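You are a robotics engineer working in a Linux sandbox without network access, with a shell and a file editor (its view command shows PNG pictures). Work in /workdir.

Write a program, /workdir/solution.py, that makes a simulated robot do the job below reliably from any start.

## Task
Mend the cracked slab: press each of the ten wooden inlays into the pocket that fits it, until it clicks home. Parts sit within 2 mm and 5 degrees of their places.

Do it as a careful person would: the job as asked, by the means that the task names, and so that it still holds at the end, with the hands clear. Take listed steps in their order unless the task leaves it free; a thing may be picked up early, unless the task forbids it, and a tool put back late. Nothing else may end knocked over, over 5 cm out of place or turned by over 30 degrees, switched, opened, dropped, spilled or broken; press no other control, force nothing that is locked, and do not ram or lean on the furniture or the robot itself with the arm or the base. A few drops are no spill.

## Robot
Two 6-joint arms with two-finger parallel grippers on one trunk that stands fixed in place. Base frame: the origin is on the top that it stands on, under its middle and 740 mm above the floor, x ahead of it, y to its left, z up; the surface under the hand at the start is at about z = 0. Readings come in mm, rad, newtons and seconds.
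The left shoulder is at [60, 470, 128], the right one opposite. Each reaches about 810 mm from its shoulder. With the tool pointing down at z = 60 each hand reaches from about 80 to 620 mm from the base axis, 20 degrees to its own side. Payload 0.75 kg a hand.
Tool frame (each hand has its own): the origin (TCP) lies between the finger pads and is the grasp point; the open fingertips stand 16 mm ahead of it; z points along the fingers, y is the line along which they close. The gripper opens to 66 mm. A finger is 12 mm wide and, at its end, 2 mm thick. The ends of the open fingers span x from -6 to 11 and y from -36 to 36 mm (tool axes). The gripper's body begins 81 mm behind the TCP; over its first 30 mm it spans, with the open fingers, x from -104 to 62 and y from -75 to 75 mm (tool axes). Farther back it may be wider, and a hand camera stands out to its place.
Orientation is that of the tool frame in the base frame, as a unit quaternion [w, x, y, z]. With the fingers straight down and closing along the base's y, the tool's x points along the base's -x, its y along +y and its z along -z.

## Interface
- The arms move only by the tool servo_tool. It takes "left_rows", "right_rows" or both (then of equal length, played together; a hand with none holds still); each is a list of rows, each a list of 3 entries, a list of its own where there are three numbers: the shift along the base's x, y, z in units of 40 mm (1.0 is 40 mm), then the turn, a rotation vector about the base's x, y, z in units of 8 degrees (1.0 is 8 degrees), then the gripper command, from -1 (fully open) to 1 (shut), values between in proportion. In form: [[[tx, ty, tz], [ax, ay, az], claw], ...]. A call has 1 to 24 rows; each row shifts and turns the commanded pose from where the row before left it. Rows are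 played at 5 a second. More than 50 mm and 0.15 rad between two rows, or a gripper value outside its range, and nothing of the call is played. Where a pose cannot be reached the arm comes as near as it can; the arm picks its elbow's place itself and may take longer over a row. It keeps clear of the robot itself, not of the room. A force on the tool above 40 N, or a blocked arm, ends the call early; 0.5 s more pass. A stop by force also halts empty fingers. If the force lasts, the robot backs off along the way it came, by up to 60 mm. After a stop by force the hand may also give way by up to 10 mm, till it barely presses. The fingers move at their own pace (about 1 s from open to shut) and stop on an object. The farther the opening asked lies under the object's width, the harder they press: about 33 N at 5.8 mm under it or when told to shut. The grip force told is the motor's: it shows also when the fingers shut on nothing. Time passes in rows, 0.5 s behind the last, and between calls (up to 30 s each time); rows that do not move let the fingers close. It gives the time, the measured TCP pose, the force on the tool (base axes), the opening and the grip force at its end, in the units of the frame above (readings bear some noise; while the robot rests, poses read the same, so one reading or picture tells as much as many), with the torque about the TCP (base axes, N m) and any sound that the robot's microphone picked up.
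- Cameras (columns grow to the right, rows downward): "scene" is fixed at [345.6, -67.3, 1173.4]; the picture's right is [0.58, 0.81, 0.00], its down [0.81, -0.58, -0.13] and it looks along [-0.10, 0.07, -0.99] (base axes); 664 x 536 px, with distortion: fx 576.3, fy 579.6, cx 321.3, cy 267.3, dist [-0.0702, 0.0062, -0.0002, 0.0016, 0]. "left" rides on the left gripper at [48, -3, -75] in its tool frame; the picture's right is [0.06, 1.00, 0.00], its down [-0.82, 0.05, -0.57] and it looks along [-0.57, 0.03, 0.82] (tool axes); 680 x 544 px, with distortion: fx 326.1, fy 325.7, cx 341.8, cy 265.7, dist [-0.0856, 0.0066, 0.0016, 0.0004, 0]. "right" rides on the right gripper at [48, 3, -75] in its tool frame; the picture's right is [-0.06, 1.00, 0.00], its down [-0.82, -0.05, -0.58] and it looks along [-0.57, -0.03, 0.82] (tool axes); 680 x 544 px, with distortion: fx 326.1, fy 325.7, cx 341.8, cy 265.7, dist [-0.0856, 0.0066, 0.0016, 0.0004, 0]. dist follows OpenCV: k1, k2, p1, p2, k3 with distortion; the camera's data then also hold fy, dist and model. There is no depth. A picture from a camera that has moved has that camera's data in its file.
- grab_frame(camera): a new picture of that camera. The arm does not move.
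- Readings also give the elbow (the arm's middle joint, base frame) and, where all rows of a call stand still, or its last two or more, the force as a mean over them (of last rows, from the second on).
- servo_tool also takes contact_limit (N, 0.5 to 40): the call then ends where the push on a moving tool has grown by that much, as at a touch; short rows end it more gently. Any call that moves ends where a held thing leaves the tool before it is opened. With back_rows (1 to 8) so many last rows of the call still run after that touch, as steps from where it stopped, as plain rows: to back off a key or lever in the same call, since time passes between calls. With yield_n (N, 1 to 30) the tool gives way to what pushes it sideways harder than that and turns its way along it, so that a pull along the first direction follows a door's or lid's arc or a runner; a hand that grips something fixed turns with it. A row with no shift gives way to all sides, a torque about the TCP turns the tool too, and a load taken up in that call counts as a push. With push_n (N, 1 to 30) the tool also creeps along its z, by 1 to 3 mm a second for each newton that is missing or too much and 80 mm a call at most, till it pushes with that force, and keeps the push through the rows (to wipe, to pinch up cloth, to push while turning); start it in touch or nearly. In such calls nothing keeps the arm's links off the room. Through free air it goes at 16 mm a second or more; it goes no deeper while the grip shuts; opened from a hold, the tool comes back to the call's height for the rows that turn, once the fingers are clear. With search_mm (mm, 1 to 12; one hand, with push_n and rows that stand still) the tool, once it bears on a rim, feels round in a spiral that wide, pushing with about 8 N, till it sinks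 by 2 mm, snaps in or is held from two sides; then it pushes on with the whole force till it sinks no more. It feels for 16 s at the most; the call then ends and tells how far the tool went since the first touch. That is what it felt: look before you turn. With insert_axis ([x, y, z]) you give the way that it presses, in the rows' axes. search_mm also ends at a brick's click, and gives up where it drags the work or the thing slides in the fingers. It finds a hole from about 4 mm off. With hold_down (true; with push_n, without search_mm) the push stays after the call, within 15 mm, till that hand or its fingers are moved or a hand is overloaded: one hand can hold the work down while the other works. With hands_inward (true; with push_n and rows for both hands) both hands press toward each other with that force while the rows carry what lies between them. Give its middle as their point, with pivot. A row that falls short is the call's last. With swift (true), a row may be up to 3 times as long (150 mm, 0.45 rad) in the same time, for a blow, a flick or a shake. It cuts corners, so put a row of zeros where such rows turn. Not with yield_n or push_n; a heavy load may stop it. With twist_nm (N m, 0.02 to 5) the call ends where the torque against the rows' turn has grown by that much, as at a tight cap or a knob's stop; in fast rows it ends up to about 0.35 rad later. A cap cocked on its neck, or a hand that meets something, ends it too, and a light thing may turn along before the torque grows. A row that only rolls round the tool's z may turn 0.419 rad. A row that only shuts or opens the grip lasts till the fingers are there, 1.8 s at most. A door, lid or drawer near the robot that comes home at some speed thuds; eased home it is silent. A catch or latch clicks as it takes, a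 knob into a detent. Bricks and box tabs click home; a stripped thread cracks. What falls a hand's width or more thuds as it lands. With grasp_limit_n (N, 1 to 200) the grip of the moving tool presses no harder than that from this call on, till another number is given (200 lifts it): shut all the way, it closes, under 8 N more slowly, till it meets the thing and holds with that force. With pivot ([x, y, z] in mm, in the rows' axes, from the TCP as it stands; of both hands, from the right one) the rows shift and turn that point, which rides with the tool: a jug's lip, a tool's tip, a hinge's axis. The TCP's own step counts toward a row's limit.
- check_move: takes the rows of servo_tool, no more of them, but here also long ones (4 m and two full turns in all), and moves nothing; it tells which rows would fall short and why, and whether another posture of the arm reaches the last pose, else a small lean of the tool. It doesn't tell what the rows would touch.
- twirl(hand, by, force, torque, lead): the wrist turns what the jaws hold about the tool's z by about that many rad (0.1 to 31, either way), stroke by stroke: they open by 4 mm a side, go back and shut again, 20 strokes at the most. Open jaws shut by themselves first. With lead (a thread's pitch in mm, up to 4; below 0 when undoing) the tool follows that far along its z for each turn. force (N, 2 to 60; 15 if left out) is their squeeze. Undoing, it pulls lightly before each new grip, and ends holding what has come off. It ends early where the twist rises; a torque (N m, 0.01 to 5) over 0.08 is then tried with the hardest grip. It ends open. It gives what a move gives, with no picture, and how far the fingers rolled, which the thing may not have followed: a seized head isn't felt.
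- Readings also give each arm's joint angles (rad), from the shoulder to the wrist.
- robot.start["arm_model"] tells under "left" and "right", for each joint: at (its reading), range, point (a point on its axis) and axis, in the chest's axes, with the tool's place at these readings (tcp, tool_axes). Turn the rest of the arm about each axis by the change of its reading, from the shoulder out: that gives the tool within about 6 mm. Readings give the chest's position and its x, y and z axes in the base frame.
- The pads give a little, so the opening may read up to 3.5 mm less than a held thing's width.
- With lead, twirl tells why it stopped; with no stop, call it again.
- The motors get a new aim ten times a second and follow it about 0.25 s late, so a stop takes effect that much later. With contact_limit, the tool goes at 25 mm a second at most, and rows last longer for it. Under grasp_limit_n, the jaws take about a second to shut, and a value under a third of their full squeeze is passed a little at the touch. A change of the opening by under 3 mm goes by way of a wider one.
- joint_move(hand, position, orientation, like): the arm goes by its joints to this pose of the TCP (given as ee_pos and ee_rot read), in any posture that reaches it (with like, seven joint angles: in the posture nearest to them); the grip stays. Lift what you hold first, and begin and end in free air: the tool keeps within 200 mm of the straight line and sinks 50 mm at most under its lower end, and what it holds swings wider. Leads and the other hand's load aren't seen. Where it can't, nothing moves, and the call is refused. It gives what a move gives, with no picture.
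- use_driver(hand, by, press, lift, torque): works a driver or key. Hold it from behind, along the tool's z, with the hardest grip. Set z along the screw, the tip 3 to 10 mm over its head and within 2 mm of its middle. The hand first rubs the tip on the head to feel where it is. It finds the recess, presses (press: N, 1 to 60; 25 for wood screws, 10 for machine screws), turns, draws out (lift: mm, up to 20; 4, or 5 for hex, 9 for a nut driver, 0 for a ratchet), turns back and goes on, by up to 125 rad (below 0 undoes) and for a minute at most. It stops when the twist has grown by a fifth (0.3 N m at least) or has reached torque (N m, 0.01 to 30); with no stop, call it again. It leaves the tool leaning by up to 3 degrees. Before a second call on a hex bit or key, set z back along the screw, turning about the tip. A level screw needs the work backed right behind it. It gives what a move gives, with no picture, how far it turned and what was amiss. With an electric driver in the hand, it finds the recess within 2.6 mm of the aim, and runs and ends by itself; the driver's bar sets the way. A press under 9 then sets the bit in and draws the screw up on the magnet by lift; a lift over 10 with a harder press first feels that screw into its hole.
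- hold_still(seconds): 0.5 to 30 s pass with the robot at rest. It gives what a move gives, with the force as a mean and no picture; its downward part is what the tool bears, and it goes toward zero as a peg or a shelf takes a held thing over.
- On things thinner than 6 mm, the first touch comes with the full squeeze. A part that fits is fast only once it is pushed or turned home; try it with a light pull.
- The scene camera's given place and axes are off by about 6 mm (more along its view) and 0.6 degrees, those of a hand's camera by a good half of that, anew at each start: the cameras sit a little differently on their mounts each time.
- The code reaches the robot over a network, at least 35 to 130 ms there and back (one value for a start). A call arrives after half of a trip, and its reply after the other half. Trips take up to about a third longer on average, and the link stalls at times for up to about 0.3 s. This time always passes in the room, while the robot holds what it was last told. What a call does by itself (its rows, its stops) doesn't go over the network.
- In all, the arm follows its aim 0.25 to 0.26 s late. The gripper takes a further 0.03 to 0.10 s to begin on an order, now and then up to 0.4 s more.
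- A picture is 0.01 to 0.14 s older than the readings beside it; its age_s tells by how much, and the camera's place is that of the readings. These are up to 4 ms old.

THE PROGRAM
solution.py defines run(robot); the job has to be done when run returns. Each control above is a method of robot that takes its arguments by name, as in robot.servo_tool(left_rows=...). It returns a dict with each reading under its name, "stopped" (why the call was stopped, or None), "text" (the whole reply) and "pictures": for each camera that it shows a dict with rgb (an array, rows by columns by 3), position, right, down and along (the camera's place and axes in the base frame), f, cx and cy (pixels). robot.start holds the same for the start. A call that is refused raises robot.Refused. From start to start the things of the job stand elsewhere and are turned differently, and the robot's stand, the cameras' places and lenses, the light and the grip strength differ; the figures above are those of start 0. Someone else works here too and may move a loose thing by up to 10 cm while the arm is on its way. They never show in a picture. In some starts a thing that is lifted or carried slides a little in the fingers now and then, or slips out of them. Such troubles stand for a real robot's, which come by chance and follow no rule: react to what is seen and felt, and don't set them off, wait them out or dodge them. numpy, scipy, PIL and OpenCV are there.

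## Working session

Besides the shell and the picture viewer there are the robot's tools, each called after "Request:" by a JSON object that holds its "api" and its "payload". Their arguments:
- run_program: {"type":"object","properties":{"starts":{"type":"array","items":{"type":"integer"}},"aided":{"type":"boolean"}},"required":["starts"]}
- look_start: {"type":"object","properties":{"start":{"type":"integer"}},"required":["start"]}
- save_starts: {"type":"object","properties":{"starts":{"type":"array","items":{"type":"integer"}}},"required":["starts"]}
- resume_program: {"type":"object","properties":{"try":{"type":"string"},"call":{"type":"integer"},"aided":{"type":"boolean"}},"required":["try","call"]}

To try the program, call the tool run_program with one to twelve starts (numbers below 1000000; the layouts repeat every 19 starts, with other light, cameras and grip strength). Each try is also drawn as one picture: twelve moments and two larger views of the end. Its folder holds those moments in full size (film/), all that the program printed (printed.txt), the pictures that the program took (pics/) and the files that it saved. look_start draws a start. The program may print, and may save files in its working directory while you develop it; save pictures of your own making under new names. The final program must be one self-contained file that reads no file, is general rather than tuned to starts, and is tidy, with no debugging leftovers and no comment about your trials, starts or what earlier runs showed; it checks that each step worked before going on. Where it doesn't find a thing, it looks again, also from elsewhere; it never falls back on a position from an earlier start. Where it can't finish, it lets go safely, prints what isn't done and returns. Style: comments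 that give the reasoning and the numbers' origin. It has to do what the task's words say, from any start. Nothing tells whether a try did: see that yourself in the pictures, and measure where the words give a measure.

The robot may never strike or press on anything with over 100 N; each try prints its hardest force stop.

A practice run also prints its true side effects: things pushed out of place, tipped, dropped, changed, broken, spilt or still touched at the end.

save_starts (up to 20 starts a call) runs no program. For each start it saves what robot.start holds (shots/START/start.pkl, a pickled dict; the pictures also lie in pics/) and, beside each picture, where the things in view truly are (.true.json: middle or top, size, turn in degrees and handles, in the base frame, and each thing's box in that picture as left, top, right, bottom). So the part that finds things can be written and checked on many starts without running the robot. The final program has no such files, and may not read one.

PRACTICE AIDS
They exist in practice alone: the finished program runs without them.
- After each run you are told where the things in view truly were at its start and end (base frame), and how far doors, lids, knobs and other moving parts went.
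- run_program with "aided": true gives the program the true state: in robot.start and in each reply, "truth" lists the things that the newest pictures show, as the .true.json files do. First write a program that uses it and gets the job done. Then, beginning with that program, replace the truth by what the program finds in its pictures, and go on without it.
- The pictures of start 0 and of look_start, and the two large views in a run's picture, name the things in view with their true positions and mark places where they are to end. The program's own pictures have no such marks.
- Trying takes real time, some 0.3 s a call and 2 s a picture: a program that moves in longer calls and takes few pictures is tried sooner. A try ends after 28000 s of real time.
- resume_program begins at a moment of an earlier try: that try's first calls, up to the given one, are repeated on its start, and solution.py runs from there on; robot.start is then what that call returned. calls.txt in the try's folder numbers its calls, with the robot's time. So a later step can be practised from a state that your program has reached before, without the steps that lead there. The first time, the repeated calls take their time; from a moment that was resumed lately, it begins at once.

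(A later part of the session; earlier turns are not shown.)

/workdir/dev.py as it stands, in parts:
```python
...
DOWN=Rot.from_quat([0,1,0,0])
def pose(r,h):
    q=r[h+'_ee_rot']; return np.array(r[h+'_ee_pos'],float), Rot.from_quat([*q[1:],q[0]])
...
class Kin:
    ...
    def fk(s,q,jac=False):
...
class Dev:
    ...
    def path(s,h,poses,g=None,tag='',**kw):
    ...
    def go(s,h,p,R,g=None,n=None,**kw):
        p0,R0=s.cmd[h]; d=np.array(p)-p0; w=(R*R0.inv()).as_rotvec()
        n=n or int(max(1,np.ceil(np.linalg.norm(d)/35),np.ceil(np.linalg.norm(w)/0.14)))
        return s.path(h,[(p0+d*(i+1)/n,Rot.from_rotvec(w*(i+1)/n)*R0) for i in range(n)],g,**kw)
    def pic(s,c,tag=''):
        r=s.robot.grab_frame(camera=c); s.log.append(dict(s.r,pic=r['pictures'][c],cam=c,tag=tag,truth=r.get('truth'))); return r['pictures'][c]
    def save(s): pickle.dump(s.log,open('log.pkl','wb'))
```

Request:
{"api": "run_program", "payload": {"starts": [3], "aided": true}}

```text
start 3: the program ran to its end; ended at 69 s after 89 calls; force stops 0; side effects: none; picture: runs/004_start3/film.png
truly, at the start (base frame, mm): butterfly inlay middle [226.0, -440.0, 11.0], turned -122.0 degrees; butterfly inlay middle [258.0, 470.0, 11.0], turned -106.0 degrees; butterfly inlay middle [201.0, 293.0, 11.0], turned 168.0 degrees; butterfly inlay middle [425.0, -355.0, 11.0], turned 74.0 degrees; butterfly inlay middle [374.0, 328.0, 11.0], turned -83.0 degrees; butterfly inlay middle [501.0, -114.0, 11.0], turned -95.0 degrees; butterfly inlay middle [506.0, 88.0, 11.0], turned 13.0 degrees; round inlay middle [107.0, 166.0, 11.0], turned 13.0 degrees; round inlay middle [117.0, -237.0, 11.0], turned 174.0 degrees; round inlay middle [345.0, -449.0, 11.0], turned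 54.0 degrees; cracked slab middle [318.0, 0.0, 15.0], turned -90.0 degrees
truly, at the end (base frame, mm): butterfly inlay middle [226.0, -440.0, 11.0], turned -122.0 degrees; butterfly inlay middle [258.0, 470.0, 11.0], turned -106.0 degrees; butterfly inlay middle [201.0, 293.0, 11.0], turned 168.0 degrees; butterfly inlay middle [425.0, -355.0, 11.0], turned 74.0 degrees; butterfly inlay middle [374.0, 328.0, 11.0], turned -83.0 degrees; butterfly inlay middle [501.0, -114.0, 11.0], turned -95.0 degrees; butterfly inlay middle [506.0, 88.0, 11.0], turned 13.0 degrees; round inlay middle [107.0, 166.0, 11.0], turned 13.0 degrees; round inlay middle [117.0, -237.0, 11.0], turned 174.0 degrees; round inlay middle [345.0, -449.0, 11.0], turned 54.0 degrees
 t 40.3 at [385.7 -63.6 119. ] err [-4.3 -3.6 -1. ] [-0.23  0.   -0.34] F [-6.9, -7.7, -2.1] w 65.9 None 0.5
 right t 41.5 at [291.5 -59.9 124.5] err [ 1.5  0.1 -5.5] [-0.69  0.23  0.11] F [4.8, 8.0, 0.4] w 65.9 None 0.6
 right t 42.7 at [338.8  -2.9 127.3] err [-6.2 -2.9 -2.7] [-0.34 -0.11 -0.11] F [-6.3, -9.5, -2.6] w 65.9 None 0.7
 right t 43.8 at [ 3.880e+02 -3.000e-01  1.146e+02] err [-2.  -0.3 -5.4] [-0.8   0.23 -0.46] F [-3.3, -5.2, 0.0] w 65.9 None 0.5
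 right t 45.1 at [ 2.891e+02 -2.000e-01  1.244e+02] err [-0.9 -0.2 -5.6] [-0.34 -0.11  0.23] F [3.8, 6.6, 0.2] w 65.9 None 0.7
 right t 48.2 at [ 298.1 -399.7  249.8] err [-1.9  0.3 -0.2] [ 0.46  0.23 -0.34] F [2.3, 1.2, 1.9] w 65.9 None 1.4
 left t 50.0 at [339.8 245.6 135. ] err [-5.2  5.6  5. ] [-0.23  0.57 -0.23] F [-3.2, 4.7, -2.6] w 65.9 None 1.5
 left t 51.0 at [382.9 242.3 123.3] err [-7.1  2.3  3.3] [-0.23  0.57  0.  ] F [-5.4, 3.5, -1.0] w 65.9 None 0.5
 left t 52.2 at [291.1 240.7 132.9] err [1.1 0.7 2.9] [-0.34  0.23  0.  ] F [4.9, -2.7, 0.8] w 65.9 None 0.6
 left t 53.4 at [342.6 186.  131.5] err [-2.4  6.   1.5] [-0.23  0.23  0.11] F [-3.3, 5.9, -2.0] w 65.9 None 0.7
 left t 54.5 at [384.5 181.4 119.3] err [-5.5  1.4 -0.7] [-0.23  0.23  0.  ] F [-6.2, 4.8, -1.5] w 65.9 None 0.5
 left t 55.7 at [293.  180.7 128.6] err [ 3.   0.7 -1.4] [ 0.    0.34 -0.11] F [5.1, -5.2, 0.3] w 65.9 None 0.6
 left t 56.9 at [340.3 121.8 128.2] err [-4.7  1.8 -1.8] [0.   0.23 0.  ] F [-5.5, 4.6, -1.8] w 65.9 None 0.6
 left t 58.0 at [384.7 119.9 116.8] err [-5.3 -0.1 -3.2] [0.   0.23 0.  ] F [-6.2, 6.5, -1.4] w 65.9 None 0.6
 left t 59.2 at [292.  120.6 125.3] err [ 2.   0.6 -4.7] [ 0.34  0.34 -0.11] F [4.8, -6.0, 1.1] w 65.9 None 0.7
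 left t 60.4 at [340.7  64.6 128.8] err [-4.3  4.6 -1.2] [ 0.11  0.11 -0.11] F [-5.6, 7.0, -2.3] w 65.9 None 0.7
 left t 61.5 at [386.   60.7 117.8] err [-4.   0.7 -2.2] [0.11 0.11 0.11] F [-6.8, 8.7, -1.9] w 65.9 None 0.5
 left t 62.7 at [290.9  62.3 123.5] err [ 0.9  2.3 -6.5] [ 0.57  0.34 -0.23] F [4.9, -8.7, 0.5] w 65.9 None 0.7
 left t 64.0 at [340.1   6.2 129. ] err [-4.9  6.2 -1. ] [0.34 0.11 0.  ] F [-6.2, 10.2, -3.0] w 65.9 None 0.7
 left t 65.0 at [388.1   4.2 120.3] err [-1.9  4.2  0.3] [ 0.   -0.11  0.23] F [-7.7, 11.5, -2.3] w 65.9 None 0.5
 left t 66.2 at [289.4   1.2 118.9] err [ -0.6   1.2 -11.1] [ 0.8   0.34 -0.34] F [6.3, -11.2, 1.1] w 65.9 None 0.7
 left t 69.2 at [300.7 396.4 252.2] err [ 0.7 -3.6  2.2] [-0.69  0.23  0.  ] F [3.5, -2.3, 0.1] w 65.9 None 1.7
```

```bash
cd /workdir; grep '   J' runs/004_start3/printed.txt; python3 -c "
import cv2,numpy as np,pickle
L=[l for l in pickle.load(open('runs/004_start3/log.pkl','rb')) if l['tag']=='survey']
ims=[cv2.resize(l['pic']['rgb'][:,:,::-1],None,fx=.5,fy=.5,interpolation=cv2.INTER_AREA) for l in L]
cv2.imwrite('v/a.png',np.vstack([np.hstack(ims[k:k+6]) for k in range(0,30,6)]))
"
```

```text
   J 0 1 [ -1.6  -9.5  17.9   1.1 -17.3   0.1] [  7.5  -9.1  17.6   0.7 -12.9   1.3] [  7.5  -8.8  16.8   1.3 -11.    1.5]
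   J 0 -1 [ 7.2 -9.6 16.9  0.5 -4.6  3.1] [-6.4 -8.7 16.3  1.7 -6.4  1.2] [-5.5 -8.8 16.8  1.3 -6.   1.5]
   J 1 1 [ -6.2 -21.1  21.4   0.8 -13.1   1.5] [-2.5 10.7 20.9  0.1 -7.2  3.5] [-3.5 10.2 19.8  1.3 -8.   1.5]
   J 1 -1 [-2.3 10.3 22.7  1.1 -9.1  3.4] [ -2.6 -17.5  20.5   0.7  -7.5   3.2] [ -1.5 -15.8  17.8   1.3  -6.    2.5]
   J 2 1 [ -2.8 -14.    3.8   0.9  -2.6   3. ] [ -2.7 -11.8  21.    1.   -3.7   3.1] [ -1.5 -12.8  21.8   1.3  -6.    2.5]
   J 2 -1 [ -2.  -12.4  34.3   0.8  -7.9   3.8] [ -1.6 -13.1  14.2   0.2  -8.3   4.3] [ -1.5 -12.8  12.8   1.3  -8.    2.5]
   J 3 1 [ -2.  -14.   16.2  -5.   -8.5   4.1] [ -2.2 -13.8  16.9   4.8  -9.7   2.6] [ -1.5 -12.8  14.8   4.3  -8.    2.5]
   J 3 -1 [ -2.3 -12.9  15.8   5.8  -8.3   1.4] [ -1.2 -12.4  16.2  -8.   -6.7   5. ] [ -1.5 -12.8  16.8  -5.7  -6.    2.5]
   J 4 1 [ -1.2 -13.5  18.5  -2.1 -10.1   3.3] [ -1.8 -12.   16.2  -1.2  -2.6   2.5] [ -1.5 -12.8  16.8  -0.7  -4.    2.5]
   J 4 -1 [ -1.1 -12.6  17.4  -2.5  -0.4   3.6] [ -1.  -12.3  21.6  -2.7 -16.    3.7] [ -1.5 -12.8  19.8  -0.7 -15.    2.5]
   J 5 1 [ -1.4 -12.1  20.8  -1.7  -9.9   1.1] [ -1.5 -11.4  18.8  -0.7  -2.9   6.7] [ -1.5 -12.8  19.8  -2.7  -4.    8.5]
   J 5 -1 [ -1.4 -11.5  18.6  -0.8  -2.6  10.8] [ -0.6 -12.   19.3  -2.4  -4.1  -4. ] [ -1.5 -10.8  19.8  -2.7  -4.   -4.5]
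```

View /workdir/v/a.png

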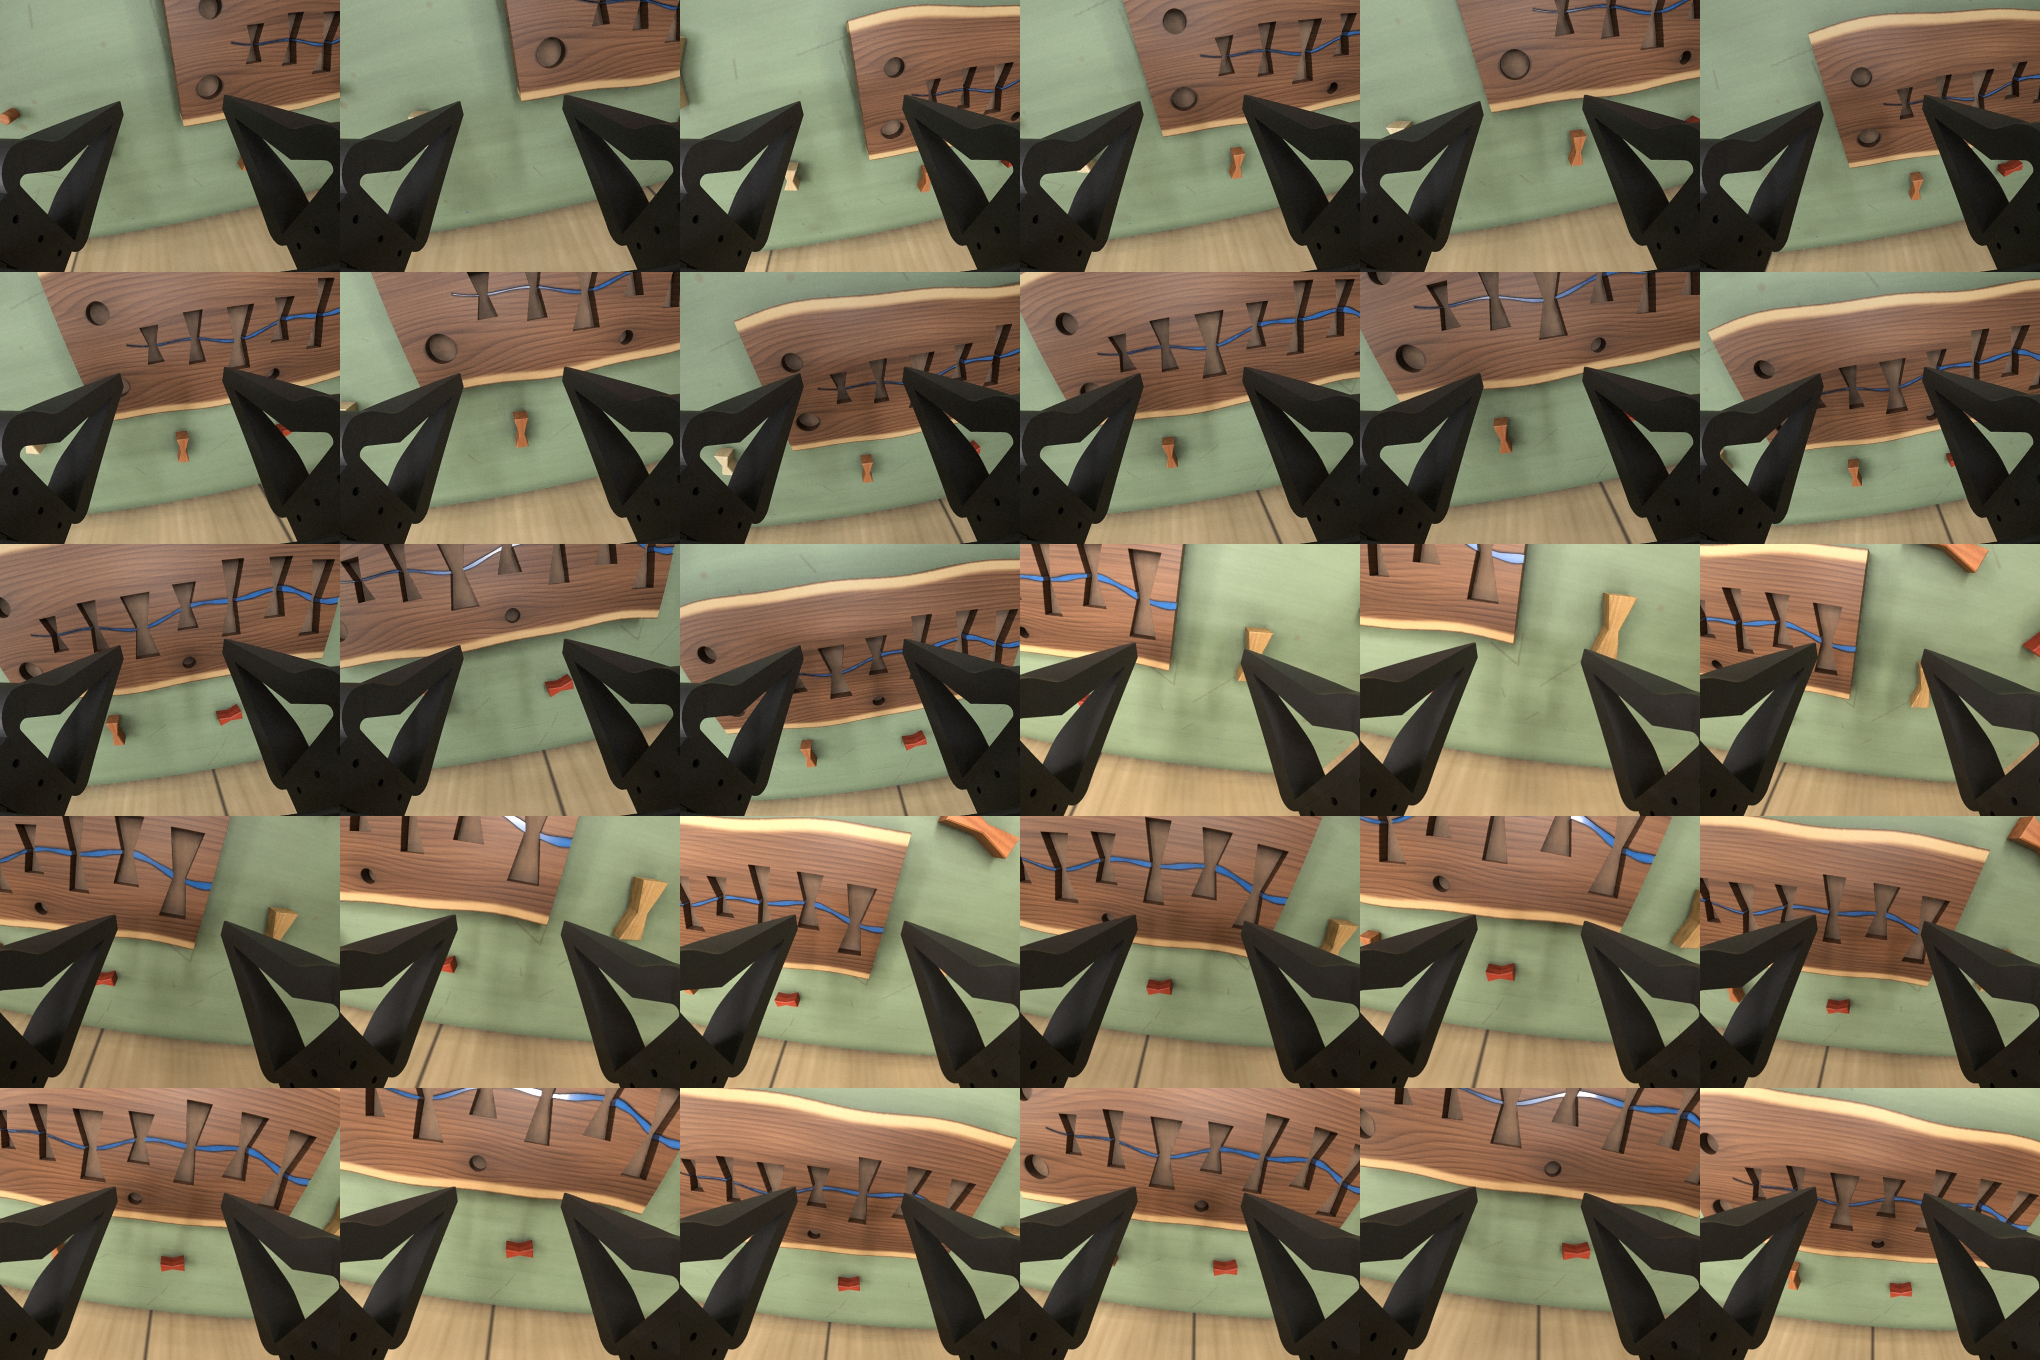

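```bash
cd /workdir; cat > ba.py <<'EOF'
import cv2,numpy as np,pickle
from scipy.spatial.transform import Rotation as Rot
from scipy.optimize import least_squares
from scipy.sparse import lil_matrix
L=[l for l in pickle.load(open('runs/004_start3/log.pkl','rb')) if l['tag']=='survey']
P=[l['pic'] for l in L]
p=P[0]; K=np.array([[p['f'],0,p['cx']],[0,p['fy'],p['cy']],[0,0,1]]); D=np.array(p['dist'])
def pose0(p):
    R=np.array([p['right'],p['down'],p['along']]).T
    return np.r_[Rot.from_matrix(R).as_rotvec(),p['position']-[318,0,30]]
def proj(x,X):
    R=Rot.from_rotvec(x[:3]).as_matrix(); c=(X-x[3:])@R
    a=c[:,0]/c[:,2]; b=c[:,1]/c[:,2]; r2=a*a+b*b; k=1+D[0]*r2+D[1]*r2*r2
    return np.c_[K[0,0]*(a*k+2*D[2]*a*b+D[3]*(r2+2*a*a))+K[0,2],K[1,1]*(b*k+D[2]*(r2+2*b*b)+2*D[3]*a*b)+K[1,2]],(c[:,2]>10)&(r2<2.6)
def back(x,n):
    R=Rot.from_rotvec(x[:3]).as_matrix(); d=np.c_[n,np.ones(len(n))]@R.T
    return x[3:5]-d[:,:2]*(x[5]/d[:,2:3])
def norm(uv): return cv2.undistortPointsIter(uv.reshape(-1,1,2).astype(float),K,D,None,None,(3,30,1e-9)).reshape(-1,2)
def grid(S): 
    v,u=np.mgrid[-130*S:130*S,-250*S:250*S]/S
    return np.c_[v.ravel(),u.ravel(),np.zeros(v.size)],v.shape
def fmask(p):
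    g=cv2.GaussianBlur(p['rgb'],(0,0),1.5).astype(int)
    m=((g[...,0]-g[...,2]<12)&(g.max(2)<95)).astype(np.uint8); m[:185]=0
    m=cv2.morphologyEx(m,cv2.MORPH_OPEN,np.ones((7,7)))
    n,lab=cv2.connectedComponents(m); keep=np.isin(lab,[k for k in np.unique(lab[-60:]) if k])
    return cv2.dilate(keep.astype(np.uint8),np.ones((15,15)))==0
def ortho(p,x,S):
    X,sh=grid(S); uv,ok=proj(x,X); uv[~ok]=-10
    mx,my=uv[:,0].reshape(sh).astype('f4'),uv[:,1].reshape(sh).astype('f4')
    return cv2.remap(p['rgb'],mx,my,cv2.INTER_CUBIC),cv2.remap(fmask(p).astype('u1'),mx,my,cv2.INTER_NEAREST)
if __name__=='__main__':
  xs=np.array([pose0(p) for p in P]); S=2
  sift=cv2.SIFT_create(contrastThreshold=0.008,edgeThreshold=15)
  for rnd in range(2):
    F=[]
    for p,x in zip(P,xs):
        im,m=ortho(p,x,S); m&=(im[...,0].astype(int)>im[...,1])|(im[...,2].astype(int)>im[...,1]); m=cv2.erode(cv2.morphologyEx(m,cv2.MORPH_CLOSE,np.ones((5,5))),np.ones((3,3)))
        g=cv2.cvtColor(im,cv2.COLOR_RGB2GRAY).astype('f4'); g=np.clip(128*g/(cv2.GaussianBlur(g,(0,0),12)+1),0,255).astype('u1')
        kp,de=sift.detectAndCompute(g,m); pt=np.array([k.pt for k in kp]); X=np.c_[pt[:,1]/S-130,pt[:,0]/S-250,np.zeros(len(pt))]
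        F.append((X,norm(proj(x,X)[0]),de))
    M=[]
    for i in range(len(P)):
        for j in range(i):
            ms=[a for a,b in cv2.BFMatcher().knnMatch(F[i][2],F[j][2],k=2) if a.distance<.8*b.distance]
            if len(ms)<12: continue
            a=np.array([m.queryIdx for m in ms]); b=np.array([m.trainIdx for m in ms])
            ok=np.linalg.norm(F[i][0][a]-F[j][0][b],axis=1)<(70 if rnd==0 else 3); a,b=a[ok],b[ok]
            if len(a)<12: continue
            H,inl=cv2.findHomography(F[i][0][a,:2],F[j][0][b,:2],cv2.RANSAC,0.8); inl=inl.ravel()>0
            if inl.sum()>=14: M.append((i,j,F[i][1][a[inl]][:80],F[j][1][b[inl]][:80]))
    print(len(M),sum(len(m[2]) for m in M), np.bincount([m[0] for m in M]+[m[1] for m in M]))
    x0=np.array([pose0(p) for p in P])
    def res(z):
        z=z.reshape(-1,6)
        return np.concatenate([((back(z[i],a)-back(z[j],b))*300/(z[i,5]+z[j,5])).ravel() for i,j,a,b in M]+[((z-x0)*[.5,.5,.5,.01,.01,.01]).ravel()])
    n=sum(2*len(m[2]) for m in M); Sp=lil_matrix((n+xs.size,xs.size)); r=0
    for i,j,a,b in M: Sp[r:r+2*len(a),6*i:6*i+6]=1; Sp[r:r+2*len(a),6*j:6*j+6]=1; r+=2*len(a)
    for k in range(xs.size): Sp[n+k,k]=1
    z=xs.ravel().copy()
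    from scipy.optimize._numdiff import approx_derivative,group_columns
    gr=group_columns(Sp)
    for it in range(15):
        r=res(z); Jm=approx_derivative(res,z,sparsity=(Sp,gr),method='2-point').tocsr(); w=1/np.sqrt(1+(r/(0.3 if it>5 else 5))**2); w[n:]=1
        Jw=Jm.multiply(w[:,None]).tocsr(); z-=np.linalg.solve((Jw.T@Jw).toarray(),Jw.T@(r*w))
    xs=z.reshape(-1,6); print(np.median(np.abs(res(z)[:n])))
  np.save('xs.npy',xs)
  S=4; A=[ortho(p,x,S) for p,x in zip(P,xs)]
  acc=0;ws=0
  X,sh=grid(S)
  for (im,m),x in zip(A,xs):
      d=np.linalg.norm(X-x[3:],axis=1).reshape(sh); w=(cv2.GaussianBlur(cv2.erode(m,np.ones((21,21))).astype('f4'),(0,0),5)*(x[5]/d)**14)[...,None]; acc=acc+im*w; ws=ws+w
  cv2.imwrite('v/ortho.png',(acc/(ws+1e-12))[...,::-1])
EOF
time python3 ba.py
```

```text
244 7208 [18 10  8 19 17 14 19 17 14 19 20 20 22 18 18 12  5 10 15 13 11 18 14 14
 24 19 17 25 18 20]
0.1562388930459857
240 7507 [16 11  7 18 17 12 17 18 16 20 18 20 21 20 18 12  4  9 15 11 10 17 14 13
 24 18 20 23 18 23]
0.14819593481257803[ WARN:0@110.486] global loadsave.cpp:1063 imwrite_ Unsupported depth image for selected encoder is fallbacked to CV_8U.

real	1m50.755s
user	3m9.000s
sys	0m2.144s
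```

View /workdir/v/ortho.png

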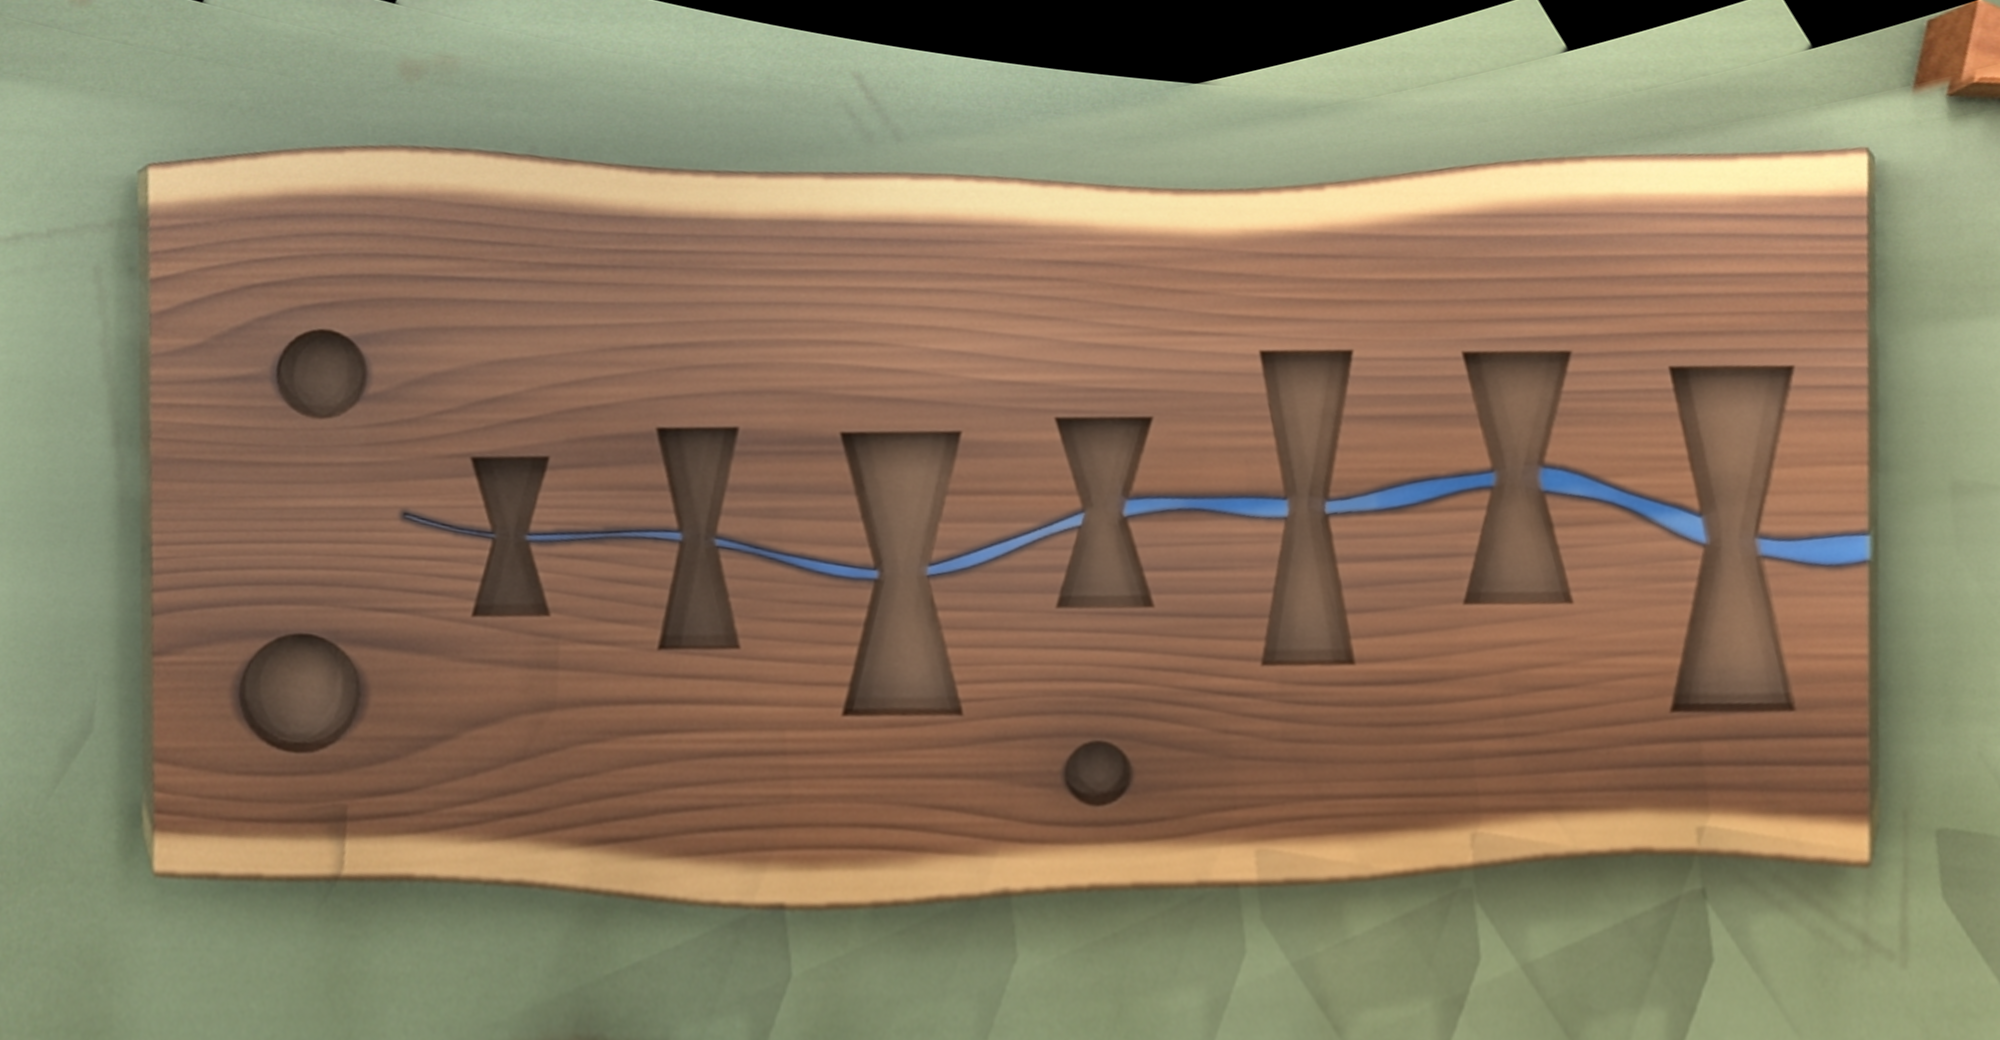

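```bash
cd /workdir; cat > ba2.py <<'EOF'
from ba import *
import ba
from scipy.ndimage import map_coordinates
from scipy.interpolate import CubicSpline
xs=np.load('xs.npy')
# to slab frame
sc=440/429.75; ang=np.radians(0.22)
c=np.array([528/4-130,1010.5/4-250,0]); Rz=Rot.from_euler('z',-ang)
def tf(X): return Rz.apply(X-c)*sc
def px(u,v): return tf(np.array([v/4-130,u/4-250,0]))[:2]
for x in xs:
    x[:3]=(Rz*Rot.from_rotvec(x[:3])).as_rotvec(); x[3:]=tf(x[3:])
B=[(511,536.5,40,19,8),(699,538.5,56,20,8),(902,573.5,72,30,12),(1105,512.5,48,24,10),(1308,507.5,80,23,9.5),(1518,477.5,64,27,11),(1732,539,88,31,12)]
Rn=[(322,374,22),(300,693,30),(1097,773,16)]
par=[np.r_[px(u,v),l+.5,w+.5,ww+.5,0] for u,v,l,w,ww in B]+[np.r_[px(u,v),d+.5] for u,v,d in Rn]
def outline(p):
    if len(p)==3:
        n=int(p0n[id(p)]) if False else 36
        a=np.arange(n)*2*np.pi/n; N=np.c_[np.cos(a),np.sin(a)]
        return p[:2]+N*p[2]/2,N
    x,y,l,w,ww,a=p
    V=np.array([[l,w],[0,ww],[-l,w],[-l,-w],[0,-ww],[l,-w],[l,w]])/2
    V=V@np.array([[np.cos(a),np.sin(a)],[-np.sin(a),np.cos(a)]])+[x,y]
    X=[];N=[]
    for i in range(6):
        t=np.linspace(.2,.8,10) if i in(2,5) else np.linspace(.17,.83,10)
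        d=V[i+1]-V[i]; X.append(V[i]+t[:,None]*d); N.append(np.tile([d[1],-d[0]]/np.linalg.norm(d),(10,1)))
    return np.vstack(X),np.vstack(N)
def model(par):
    o=[outline(p) for p in par]
    X=[a for a,b in o]; N=[b for a,b in o]
    for s in (-1,1):
        X.append(np.c_[np.r_[np.linspace(-70,-10,15),np.linspace(20,70,15)],np.full(30,220*s)]); N.append(np.tile([0,s],(30,1)))
    X=np.vstack(X); N=np.vstack(N)
    return np.c_[X,np.zeros(len(X))],np.c_[N,np.zeros(len(X))]
def edges(p,x,X,N,rng,chan):
    uv,ok=proj(x,X); T=np.cross(N,[0,0,1]); t=proj(x,X+.1*T)[0]-uv; t/=np.linalg.norm(t,axis=1)[:,None]
    n=np.c_[t[:,1],-t[:,0]]; n*=np.sign(((proj(x,X+.1*N)[0]-uv)*n).sum(1))[:,None]
    ok&=(uv[:,0]>8)&(uv[:,0]<672)&(uv[:,1]>8)&(uv[:,1]<536)
    fm=fmask(p); ok[ok]&=fm[uv[ok,1].astype(int),uv[ok,0].astype(int)]
    s=np.arange(-rng-1,rng+1.01,.25); Q=uv[:,None,None]+s[None,:,None,None]*n[:,None,None]+np.arange(-2,3)[None,None,:,None]*t[:,None,None]
    pr=map_coordinates(chan,[Q[...,1],Q[...,0]],order=3,mode='nearest').mean(2)
    g=pr[:,4:]-pr[:,:-4]; s=s[2:-2]; k=g[:,1:-1].argmax(1)+1; i=np.arange(len(k))
    a,b,cc=g[i,k-1],g[i,k],g[i,k+1]; ok&=(b>=a)&(b>=cc)&(b>3)
    off=s[k]+.25*.5*(a-cc)/(a-2*b+cc-1e-9)
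    return ok,uv+off[:,None]*n,n,b
if __name__=='__main__':
  sizes=[len(p) for p in par]; z=np.r_[xs.ravel(),np.concatenate(par)]
  unpack=lambda z:(z[:180].reshape(-1,6),np.split(z[180:],np.cumsum(sizes)[:-1]))
  for rng in (4,2.5,1.5,1.5):
    xs,par=unpack(z); X,N=model(par); E=[]
    for p,x in zip(P,xs):
        im=p['rgb'].astype(float)
        e=edges(p,x,X,N,rng,im[...,0]); e2=edges(p,x,X[-60:],N[-60:],rng,im[...,1])
        e2[0][((x[3:]-X[-60:])*N[-60:]).sum(1)>-5]=False
        for a,b in zip(e,e2): a[-60:]=b
        E.append(e)
    def res(z):
        xs,par=unpack(z); X,N=model(par)
        return np.concatenate([((proj(x,X[e[0]])[0]-e[1][e[0]])*e[2][e[0]]).sum(1) for x,e in zip(xs,E)]+[(z-z0)[:180]*np.tile([3,3,3,.03,.03,.03],30)*.3,[par[3][0]*10-z0[180+18]*10]])
    z0=z.copy()
    for it in range(3):
        r=res(z); Jm=np.array([(res(z+1e-5*e)-r)/1e-5 for e in np.eye(len(z))]).T; w=1/np.sqrt(1+(r/.3)**2)
        z=z-np.linalg.lstsq(Jm*w[:,None],r*w,rcond=None)[0]
    print(rng,len(r),np.median(np.abs(res(z))))
  xs,par=unpack(z)
  for p in par: print(np.round(p,2) if len(p)==3 else (np.round(p[:5],2),round(np.degrees(p[5]),2)))
  pickle.dump((xs,par),open('ba2.pkl','wb'))
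  for l,x in zip(L,xs):
      x0=pose0(l['pic']); print(l['cam'],np.round(x0[3:]),np.round(x[3:]-x0[3:],1),np.round(np.degrees((Rot.from_rotvec(x[:3])*Rot.from_rotvec(x0[:3]).inv()).as_rotvec()),2))
EOF
time python3 ba2.py
```

```text
4 8991 0.12903120864499168
2.5 8968 0.12483293206897425
1.5 8869 0.12263318921813555
1.5 8867 0.12260844721364793
(array([   1.31, -127.97,   40.74,   20.07,    8.51]), np.float64(-0.1))
(array([  2.09, -80.  ,  56.65,  21.05,   8.9 ]), np.float64(0.02))
(array([ 11.5 , -28.04,  72.6 ,  31.07,  13.12]), np.float64(0.01))
(array([-3.87, 23.82, 48.65, 25.14, 10.59]), np.float64(0.02))
(array([-4.7 , 75.72, 80.64, 24.14, 10.2 ]), np.float64(0.05))
(array([-12.14, 129.66,  64.73,  28.19,  11.87]), np.float64(0.11))
(array([  3.94, 184.69,  88.84,  32.13,  13.45]), np.float64(0.09))
[ -40.67 -175.94   22.87]
[  41.14 -181.95   30.78]
[63.07 21.8  16.58]
right [ -21. -239.  175.] [-2.9  1.3 10.9] [ 6.59  2.47 -6.11]
right [  17. -240.  167.] [-4.4  0.4 10.3] [ 6.66  1.57 -6.1 ]
right [ -78. -241.  175.] [-4.2  3.  11.7] [ 6.22  3.06 -6.25]
right [ -23. -182.  177.] [-3.3  0.5 11.9] [ 6.28  3.15 -5.88]
right [  17. -179.  166.] [-2.1 -0.7 11.5] [ 6.51  2.96 -5.86]
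right [ -76. -177.  176.] [-3.8  2.1 13.1] [ 5.8   3.76 -6.06]
right [ -29. -119.  174.] [-2.4 -0.7 13.1] [ 5.89  3.92 -5.51]
right [  18. -120.  163.] [-2.3 -1.9 12.6] [ 6.21  3.43 -5.42]
right [ -77. -117.  169.] [-3.2  1.1 13.7] [ 5.42  4.3  -5.91]
right [-27. -61. 174.] [-2.1 -2.1 14. ] [ 5.68  4.33 -4.92]
right [ 20. -60. 164.] [-1.9 -3.6 13.4] [ 6.03  3.92 -4.6 ]
right [-75. -57. 170.] [-2.1 -0.3 14.7] [ 5.25  4.7  -5.3 ]
right [-28.  -0. 172.] [-1.6 -4.5 14.6] [ 5.5   4.67 -3.93]
right [ 22.   4. 159.] [ 1.4 -2.9 31. ] [ 8.35  2.26 -2.78]
right [-78.   1. 171.] [-4.7 -8.5  7.8] [ 4.27  5.41 -4.65]
left [-25. 242. 180.] [-3.5 -4.7  3. ] [-2.03  0.76  5.86]
left [ 18. 239. 168.] [-2.7 -4.2  2.5] [-2.11  0.79  5.86]
left [-75. 238. 178.] [-3.5 -5.9  3.4] [-2.01  0.89  5.91]
left [-23. 182. 176.] [-3.6 -4.6  3.5] [-1.93  0.95  5.79]
left [ 19. 178. 164.] [-3.8 -4.4  3.1] [-2.02  0.75  5.81]
left [-73. 178. 173.] [-3.6 -5.3  3.8] [-1.89  1.19  5.92]
left [-25. 118. 173.] [-3.3 -4.6  3.3] [-1.92  1.23  5.68]
left [ 19. 116. 162.] [-3.5 -4.   3. ] [-2.03  1.01  5.64]
left [-74. 117. 170.] [-3.7 -5.3  3.7] [-1.83  1.35  5.79]
left [-25.  61. 174.] [-3.6 -3.7  3.3] [-1.92  1.39  5.5 ]
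left [ 20.  57. 162.] [-3.7 -3.3  3.2] [-2.04  1.07  5.4 ]
left [-75.  58. 168.] [-3.8 -4.5  3.7] [-1.85  1.47  5.61]
left [-26.   2. 174.] [-3.9 -2.4  3.1] [-1.95  1.4   5.2 ]
left [ 22.   1. 165.] [-4.2 -1.5  3.6] [-2.17  1.27  4.96]
left [-76.  -2. 163.] [-3.8 -3.5  3.9] [-1.84  1.54  5.36]
real	0m12.249s
user	0m13.956s
sys	0m0.255s
```

```bash
cd /workdir; cat > cal1.py <<'EOF'
import pickle,numpy as np
from dev import *
from scipy.optimize import least_squares
np.set_printoptions(precision=2,suppress=True,linewidth=160)
L=[l for l in pickle.load(open('runs/004_start3/log.pkl','rb')) if l['tag']=='survey']
xs,par=pickle.load(open('ba2.pkl','rb'))
st=pickle.load(open('shots/3/start.pkl','rb'))
for h in ('right','left'):
    k=Kin(st,h); idx=[i for i,l in enumerate(L) if l['cam']==h and i not in(13,14)]
    D=[]
    for i in idx:
        l=L[i]; p=l['pic']; q=np.array(l[h+'_joint angles'])[J]; pf,Rf,Jm=k.fk(q,True); pm,Rm=pose(l,h)
        Rc=Rot.from_matrix(np.array([p['right'],p['down'],p['along']]).T)
        print(pf-pm,np.degrees((Rf*Rm.inv()).as_rotvec()),Rm.inv().apply(p['position']-pm))
        D.append((q,pf,Rf,Rf.inv().apply(p['position']-pf),Rf.inv()*Rc,xs[i][3:]+[318,0,30],Rot.from_rotvec(xs[i][:3])))
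    def res(z):
        out=[]
        for q,pf,Rf,cp,cR,tp,tR in D:
            p,R=k.fk(q+z[:6]/57.3)
            out.append(np.r_[p+R.apply(cp+z[6:9])-tp,np.degrees((R*Rot.from_rotvec(z[9:12]/57.3)*cR*tR.inv()).as_rotvec())*3])
        return np.r_[np.concatenate(out),z[:6]/10,z[6:9]/6,z[9:12]/1]
    s=least_squares(res,np.zeros(12)); print(h,s.x); print(s.fun[:-12].reshape(-1,6)/[1,1,1,3,3,3])
EOF
python3 cal1.py
```

```text
[-0.34  0.13 -0.79] [-0.07  0.11  0.03] [ 48.66   2.11 -74.9 ]
[-0.1  -0.11  0.07] [ 0.02 -0.02 -0.04] [ 48.11   2.4  -75.11]
[ 0.28  0.12 -0.59] [-0.06  0.01  0.01] [ 48.55   2.25 -74.9 ]
[-0.34  0.12 -0.74] [-0.1   0.06  0.02] [ 48.06   2.66 -75.3 ]
[-0.18  0.57 -0.14] [ 0.03 -0.07  0.02] [ 48.36   2.26 -74.9 ]
[-0.28  0.17  0.06] [ 0.05  0.01 -0.08] [ 48.7    2.2  -74.92]
[ 0.05  0.3  -0.35] [-0.02 -0.03 -0.05] [ 48.1   2.9 -75.1]
[0.35 0.03 0.68] [ 0.1  -0.14  0.01] [ 48.07   2.46 -75.21]
[0.08 0.04 0.  ] [ 0.01  0.02 -0.1 ] [ 48.4    2.19 -75.33]
[-0.01  0.04  0.14] [-0.02 -0.09  0.08] [ 48.11   2.55 -75.21]
[ 0.3  -0.32 -0.63] [-0.09  0.06 -0.04] [ 48.12   2.71 -75.11]
[-0.11  0.14 -0.28] [-0.04  0.01  0.09] [ 48.6    1.89 -75.13]
[ 0.34 -0.17  0.13] [ 0.09  0.02 -0.06] [ 48.26   2.25 -75.01]
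right [-2.04 -0.35 -0.99  6.57 -0.66  1.89  7.15 -7.57 -1.07 -0.38  0.08  0.23]
[[-0.57  0.09  0.16 -0.1  -0.05 -0.07]
 [ 1.68 -0.06  0.62  0.    0.46 -0.01]
 [-0.5   0.15 -0.29 -0.05 -0.05 -0.11]
 [ 0.06 -0.01  0.21 -0.03 -0.   -0.02]
 [-0.4   0.18  0.39 -0.07 -0.15  0.04]
 [-0.47 -0.05 -0.62  0.03 -0.04 -0.07]
 [-0.29  0.2  -0.02  0.05 -0.07 -0.03]
 [ 0.28  0.21  0.3   0.04 -0.02  0.06]
 [-0.18 -0.13 -0.39  0.08 -0.05 -0.01]
 [ 0.07  0.01 -0.14  0.04 -0.01  0.03]
 [ 0.51  0.02  0.37  0.   -0.    0.04]
 [-0.45 -0.41 -0.57  0.03 -0.    0.02]
 [ 0.44 -0.02 -0.02 -0.05 -0.01  0.16]]
[ 0.18  0.61 -0.11] [ 0.07 -0.02  0.15] [ 47.53  -3.69 -74.21]
[ 0.35  0.37 -0.58] [ 0.   -0.08  0.04] [ 47.84  -3.4  -74.21]
[-0.02 -0.    0.12] [ 0.01 -0.07  0.01] [ 48.5   -2.95 -74.59]
[0.09 0.42 0.14] [ 0.05 -0.06  0.02] [ 47.91  -3.9  -74.39]
[ 0.29  0.38 -0.04] [ 0.04 -0.07  0.07] [ 47.9  -3.2 -74.5]
[0.3  0.64 0.19] [ 0.05 -0.13  0.05] [ 48.54  -3.1  -74.41]
[ 0.06 -0.   -0.33] [-0.04 -0.09  0.09] [ 48.    -3.6  -74.41]
[-0.02  0.14  0.03] [ 0.03 -0.01 -0.03] [ 48.    -3.4  -74.81]
[-0.18  0.38 -0.14] [-0.   -0.02  0.03] [ 48.34  -2.95 -74.73]
[-0.34  0.27 -0.78] [0.08 0.12 0.07] [ 47.84  -3.65 -74.61]
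[-0.23 -0.09 -0.19] [ 0.04 -0.03 -0.06] [ 48.26  -3.35 -74.51]
[ 0.07 -0.25  0.2 ] [-0.05 -0.09  0.05] [ 48.03  -3.24 -74.65]
[-0.26  0.26 -0.33] [-0.03  0.04 -0.06] [ 47.95  -3.45 -74.83]
[-0.05  0.23 -0.19] [ 0.04 -0.04 -0.04] [ 47.76  -3.41 -75.  ]
[ 0.94  0.24 -0.52] [ 0.04 -0.1   0.1 ] [ 48.13  -2.95 -74.26]
left [-0.57  0.11 -0.92  1.84 -0.07  4.61  6.38  3.13  1.52  0.21  0.28 -0.14]
[[ 0.31 -0.12  0.1  -0.04 -0.02 -0.01]
 [-0.21 -0.24  0.41  0.01 -0.15 -0.  ]
 [-0.25  0.39 -0.09 -0.03  0.06 -0.01]
 [ 0.24 -0.2  -0.22 -0.13  0.02  0.01]
 [ 0.63  0.14 -0.01 -0.09  0.12 -0.04]
 [-0.18 -0.09 -0.41 -0.07 -0.06 -0.06]
 [-0.3   0.11  0.1  -0.07 -0.05  0.01]
 [ 0.2   0.11  0.27 -0.01  0.04 -0.  ]
 [-0.18  0.21 -0.23 -0.03 -0.06  0.  ]
 [-0.07 -0.03  0.24  0.   -0.07  0.01]
 [ 0.13  0.09  0.13  0.02  0.14  0.01]
 [-0.16 -0.02 -0.14  0.04 -0.04  0.02]
 [ 0.01 -0.3   0.48  0.09  0.02  0.01]
 [ 0.23  0.01 -0.35  0.23  0.03 -0.02]
 [-0.21 -0.13 -0.23  0.1  -0.02  0.04]]
```

```bash
cd /workdir; cat > solution.py <<'EOF'
import sys; sys.path.insert(0,'/workdir')
from dev import *
def ori(yaw,tilt=0,roll=0): return Rot.from_euler('z',yaw,degrees=True)*Rot.from_euler('yx',[tilt,roll],degrees=True)*DOWN
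def run(robot):
    d=Dev(robot)
    d.go('left',[300,400,250],DOWN)
    for h,s in (('right',-1),('left',1)):
        d.go(h,[330,100*s,170],DOWN)
        for yaw in (0,40,80,120,160,200,160,120,80,40,0,-40,-80,-100,-80,-40,0):
            yaw=-s*yaw
            d.go(h,np.array([318,110*s,150])+Rot.from_euler('z',yaw,degrees=True).apply([20,0,0]),ori(yaw)); d.pic(h,'survey')
        for t,r in ((-20,0),(20,0),(0,20),(0,-20),(0,0)):
            d.go(h,[330,130*s,150],ori(0,t,r)); d.pic(h,'survey')
        if s<0:
            d.go(h,[425,-355,150],ori(0))
            for p,o in (([425,-355,60],ori(-16)),([400,-355,50],ori(0,-25)),([345,-449,60],ori(0)),([320,-449,45],ori(0,-25)),([226,-440,70],ori(-32))):
                d.go(h,p,o); d.pic(h,'inlay')
        else:
            d.go(h,[374,328,150],ori(0))
            for p,o in (([374,328,60],ori(7)),([350,328,50],ori(0,-25)),([258,470,70],ori(0)),([230,470,55],ori(0,-25)),([201,293,70],ori(0))):
                d.go(h,p,o); d.pic(h,'inlay')
        d.go(h,[300,400*s,250],DOWN)
    d.save()
EOF
```

```text
(no output)
```

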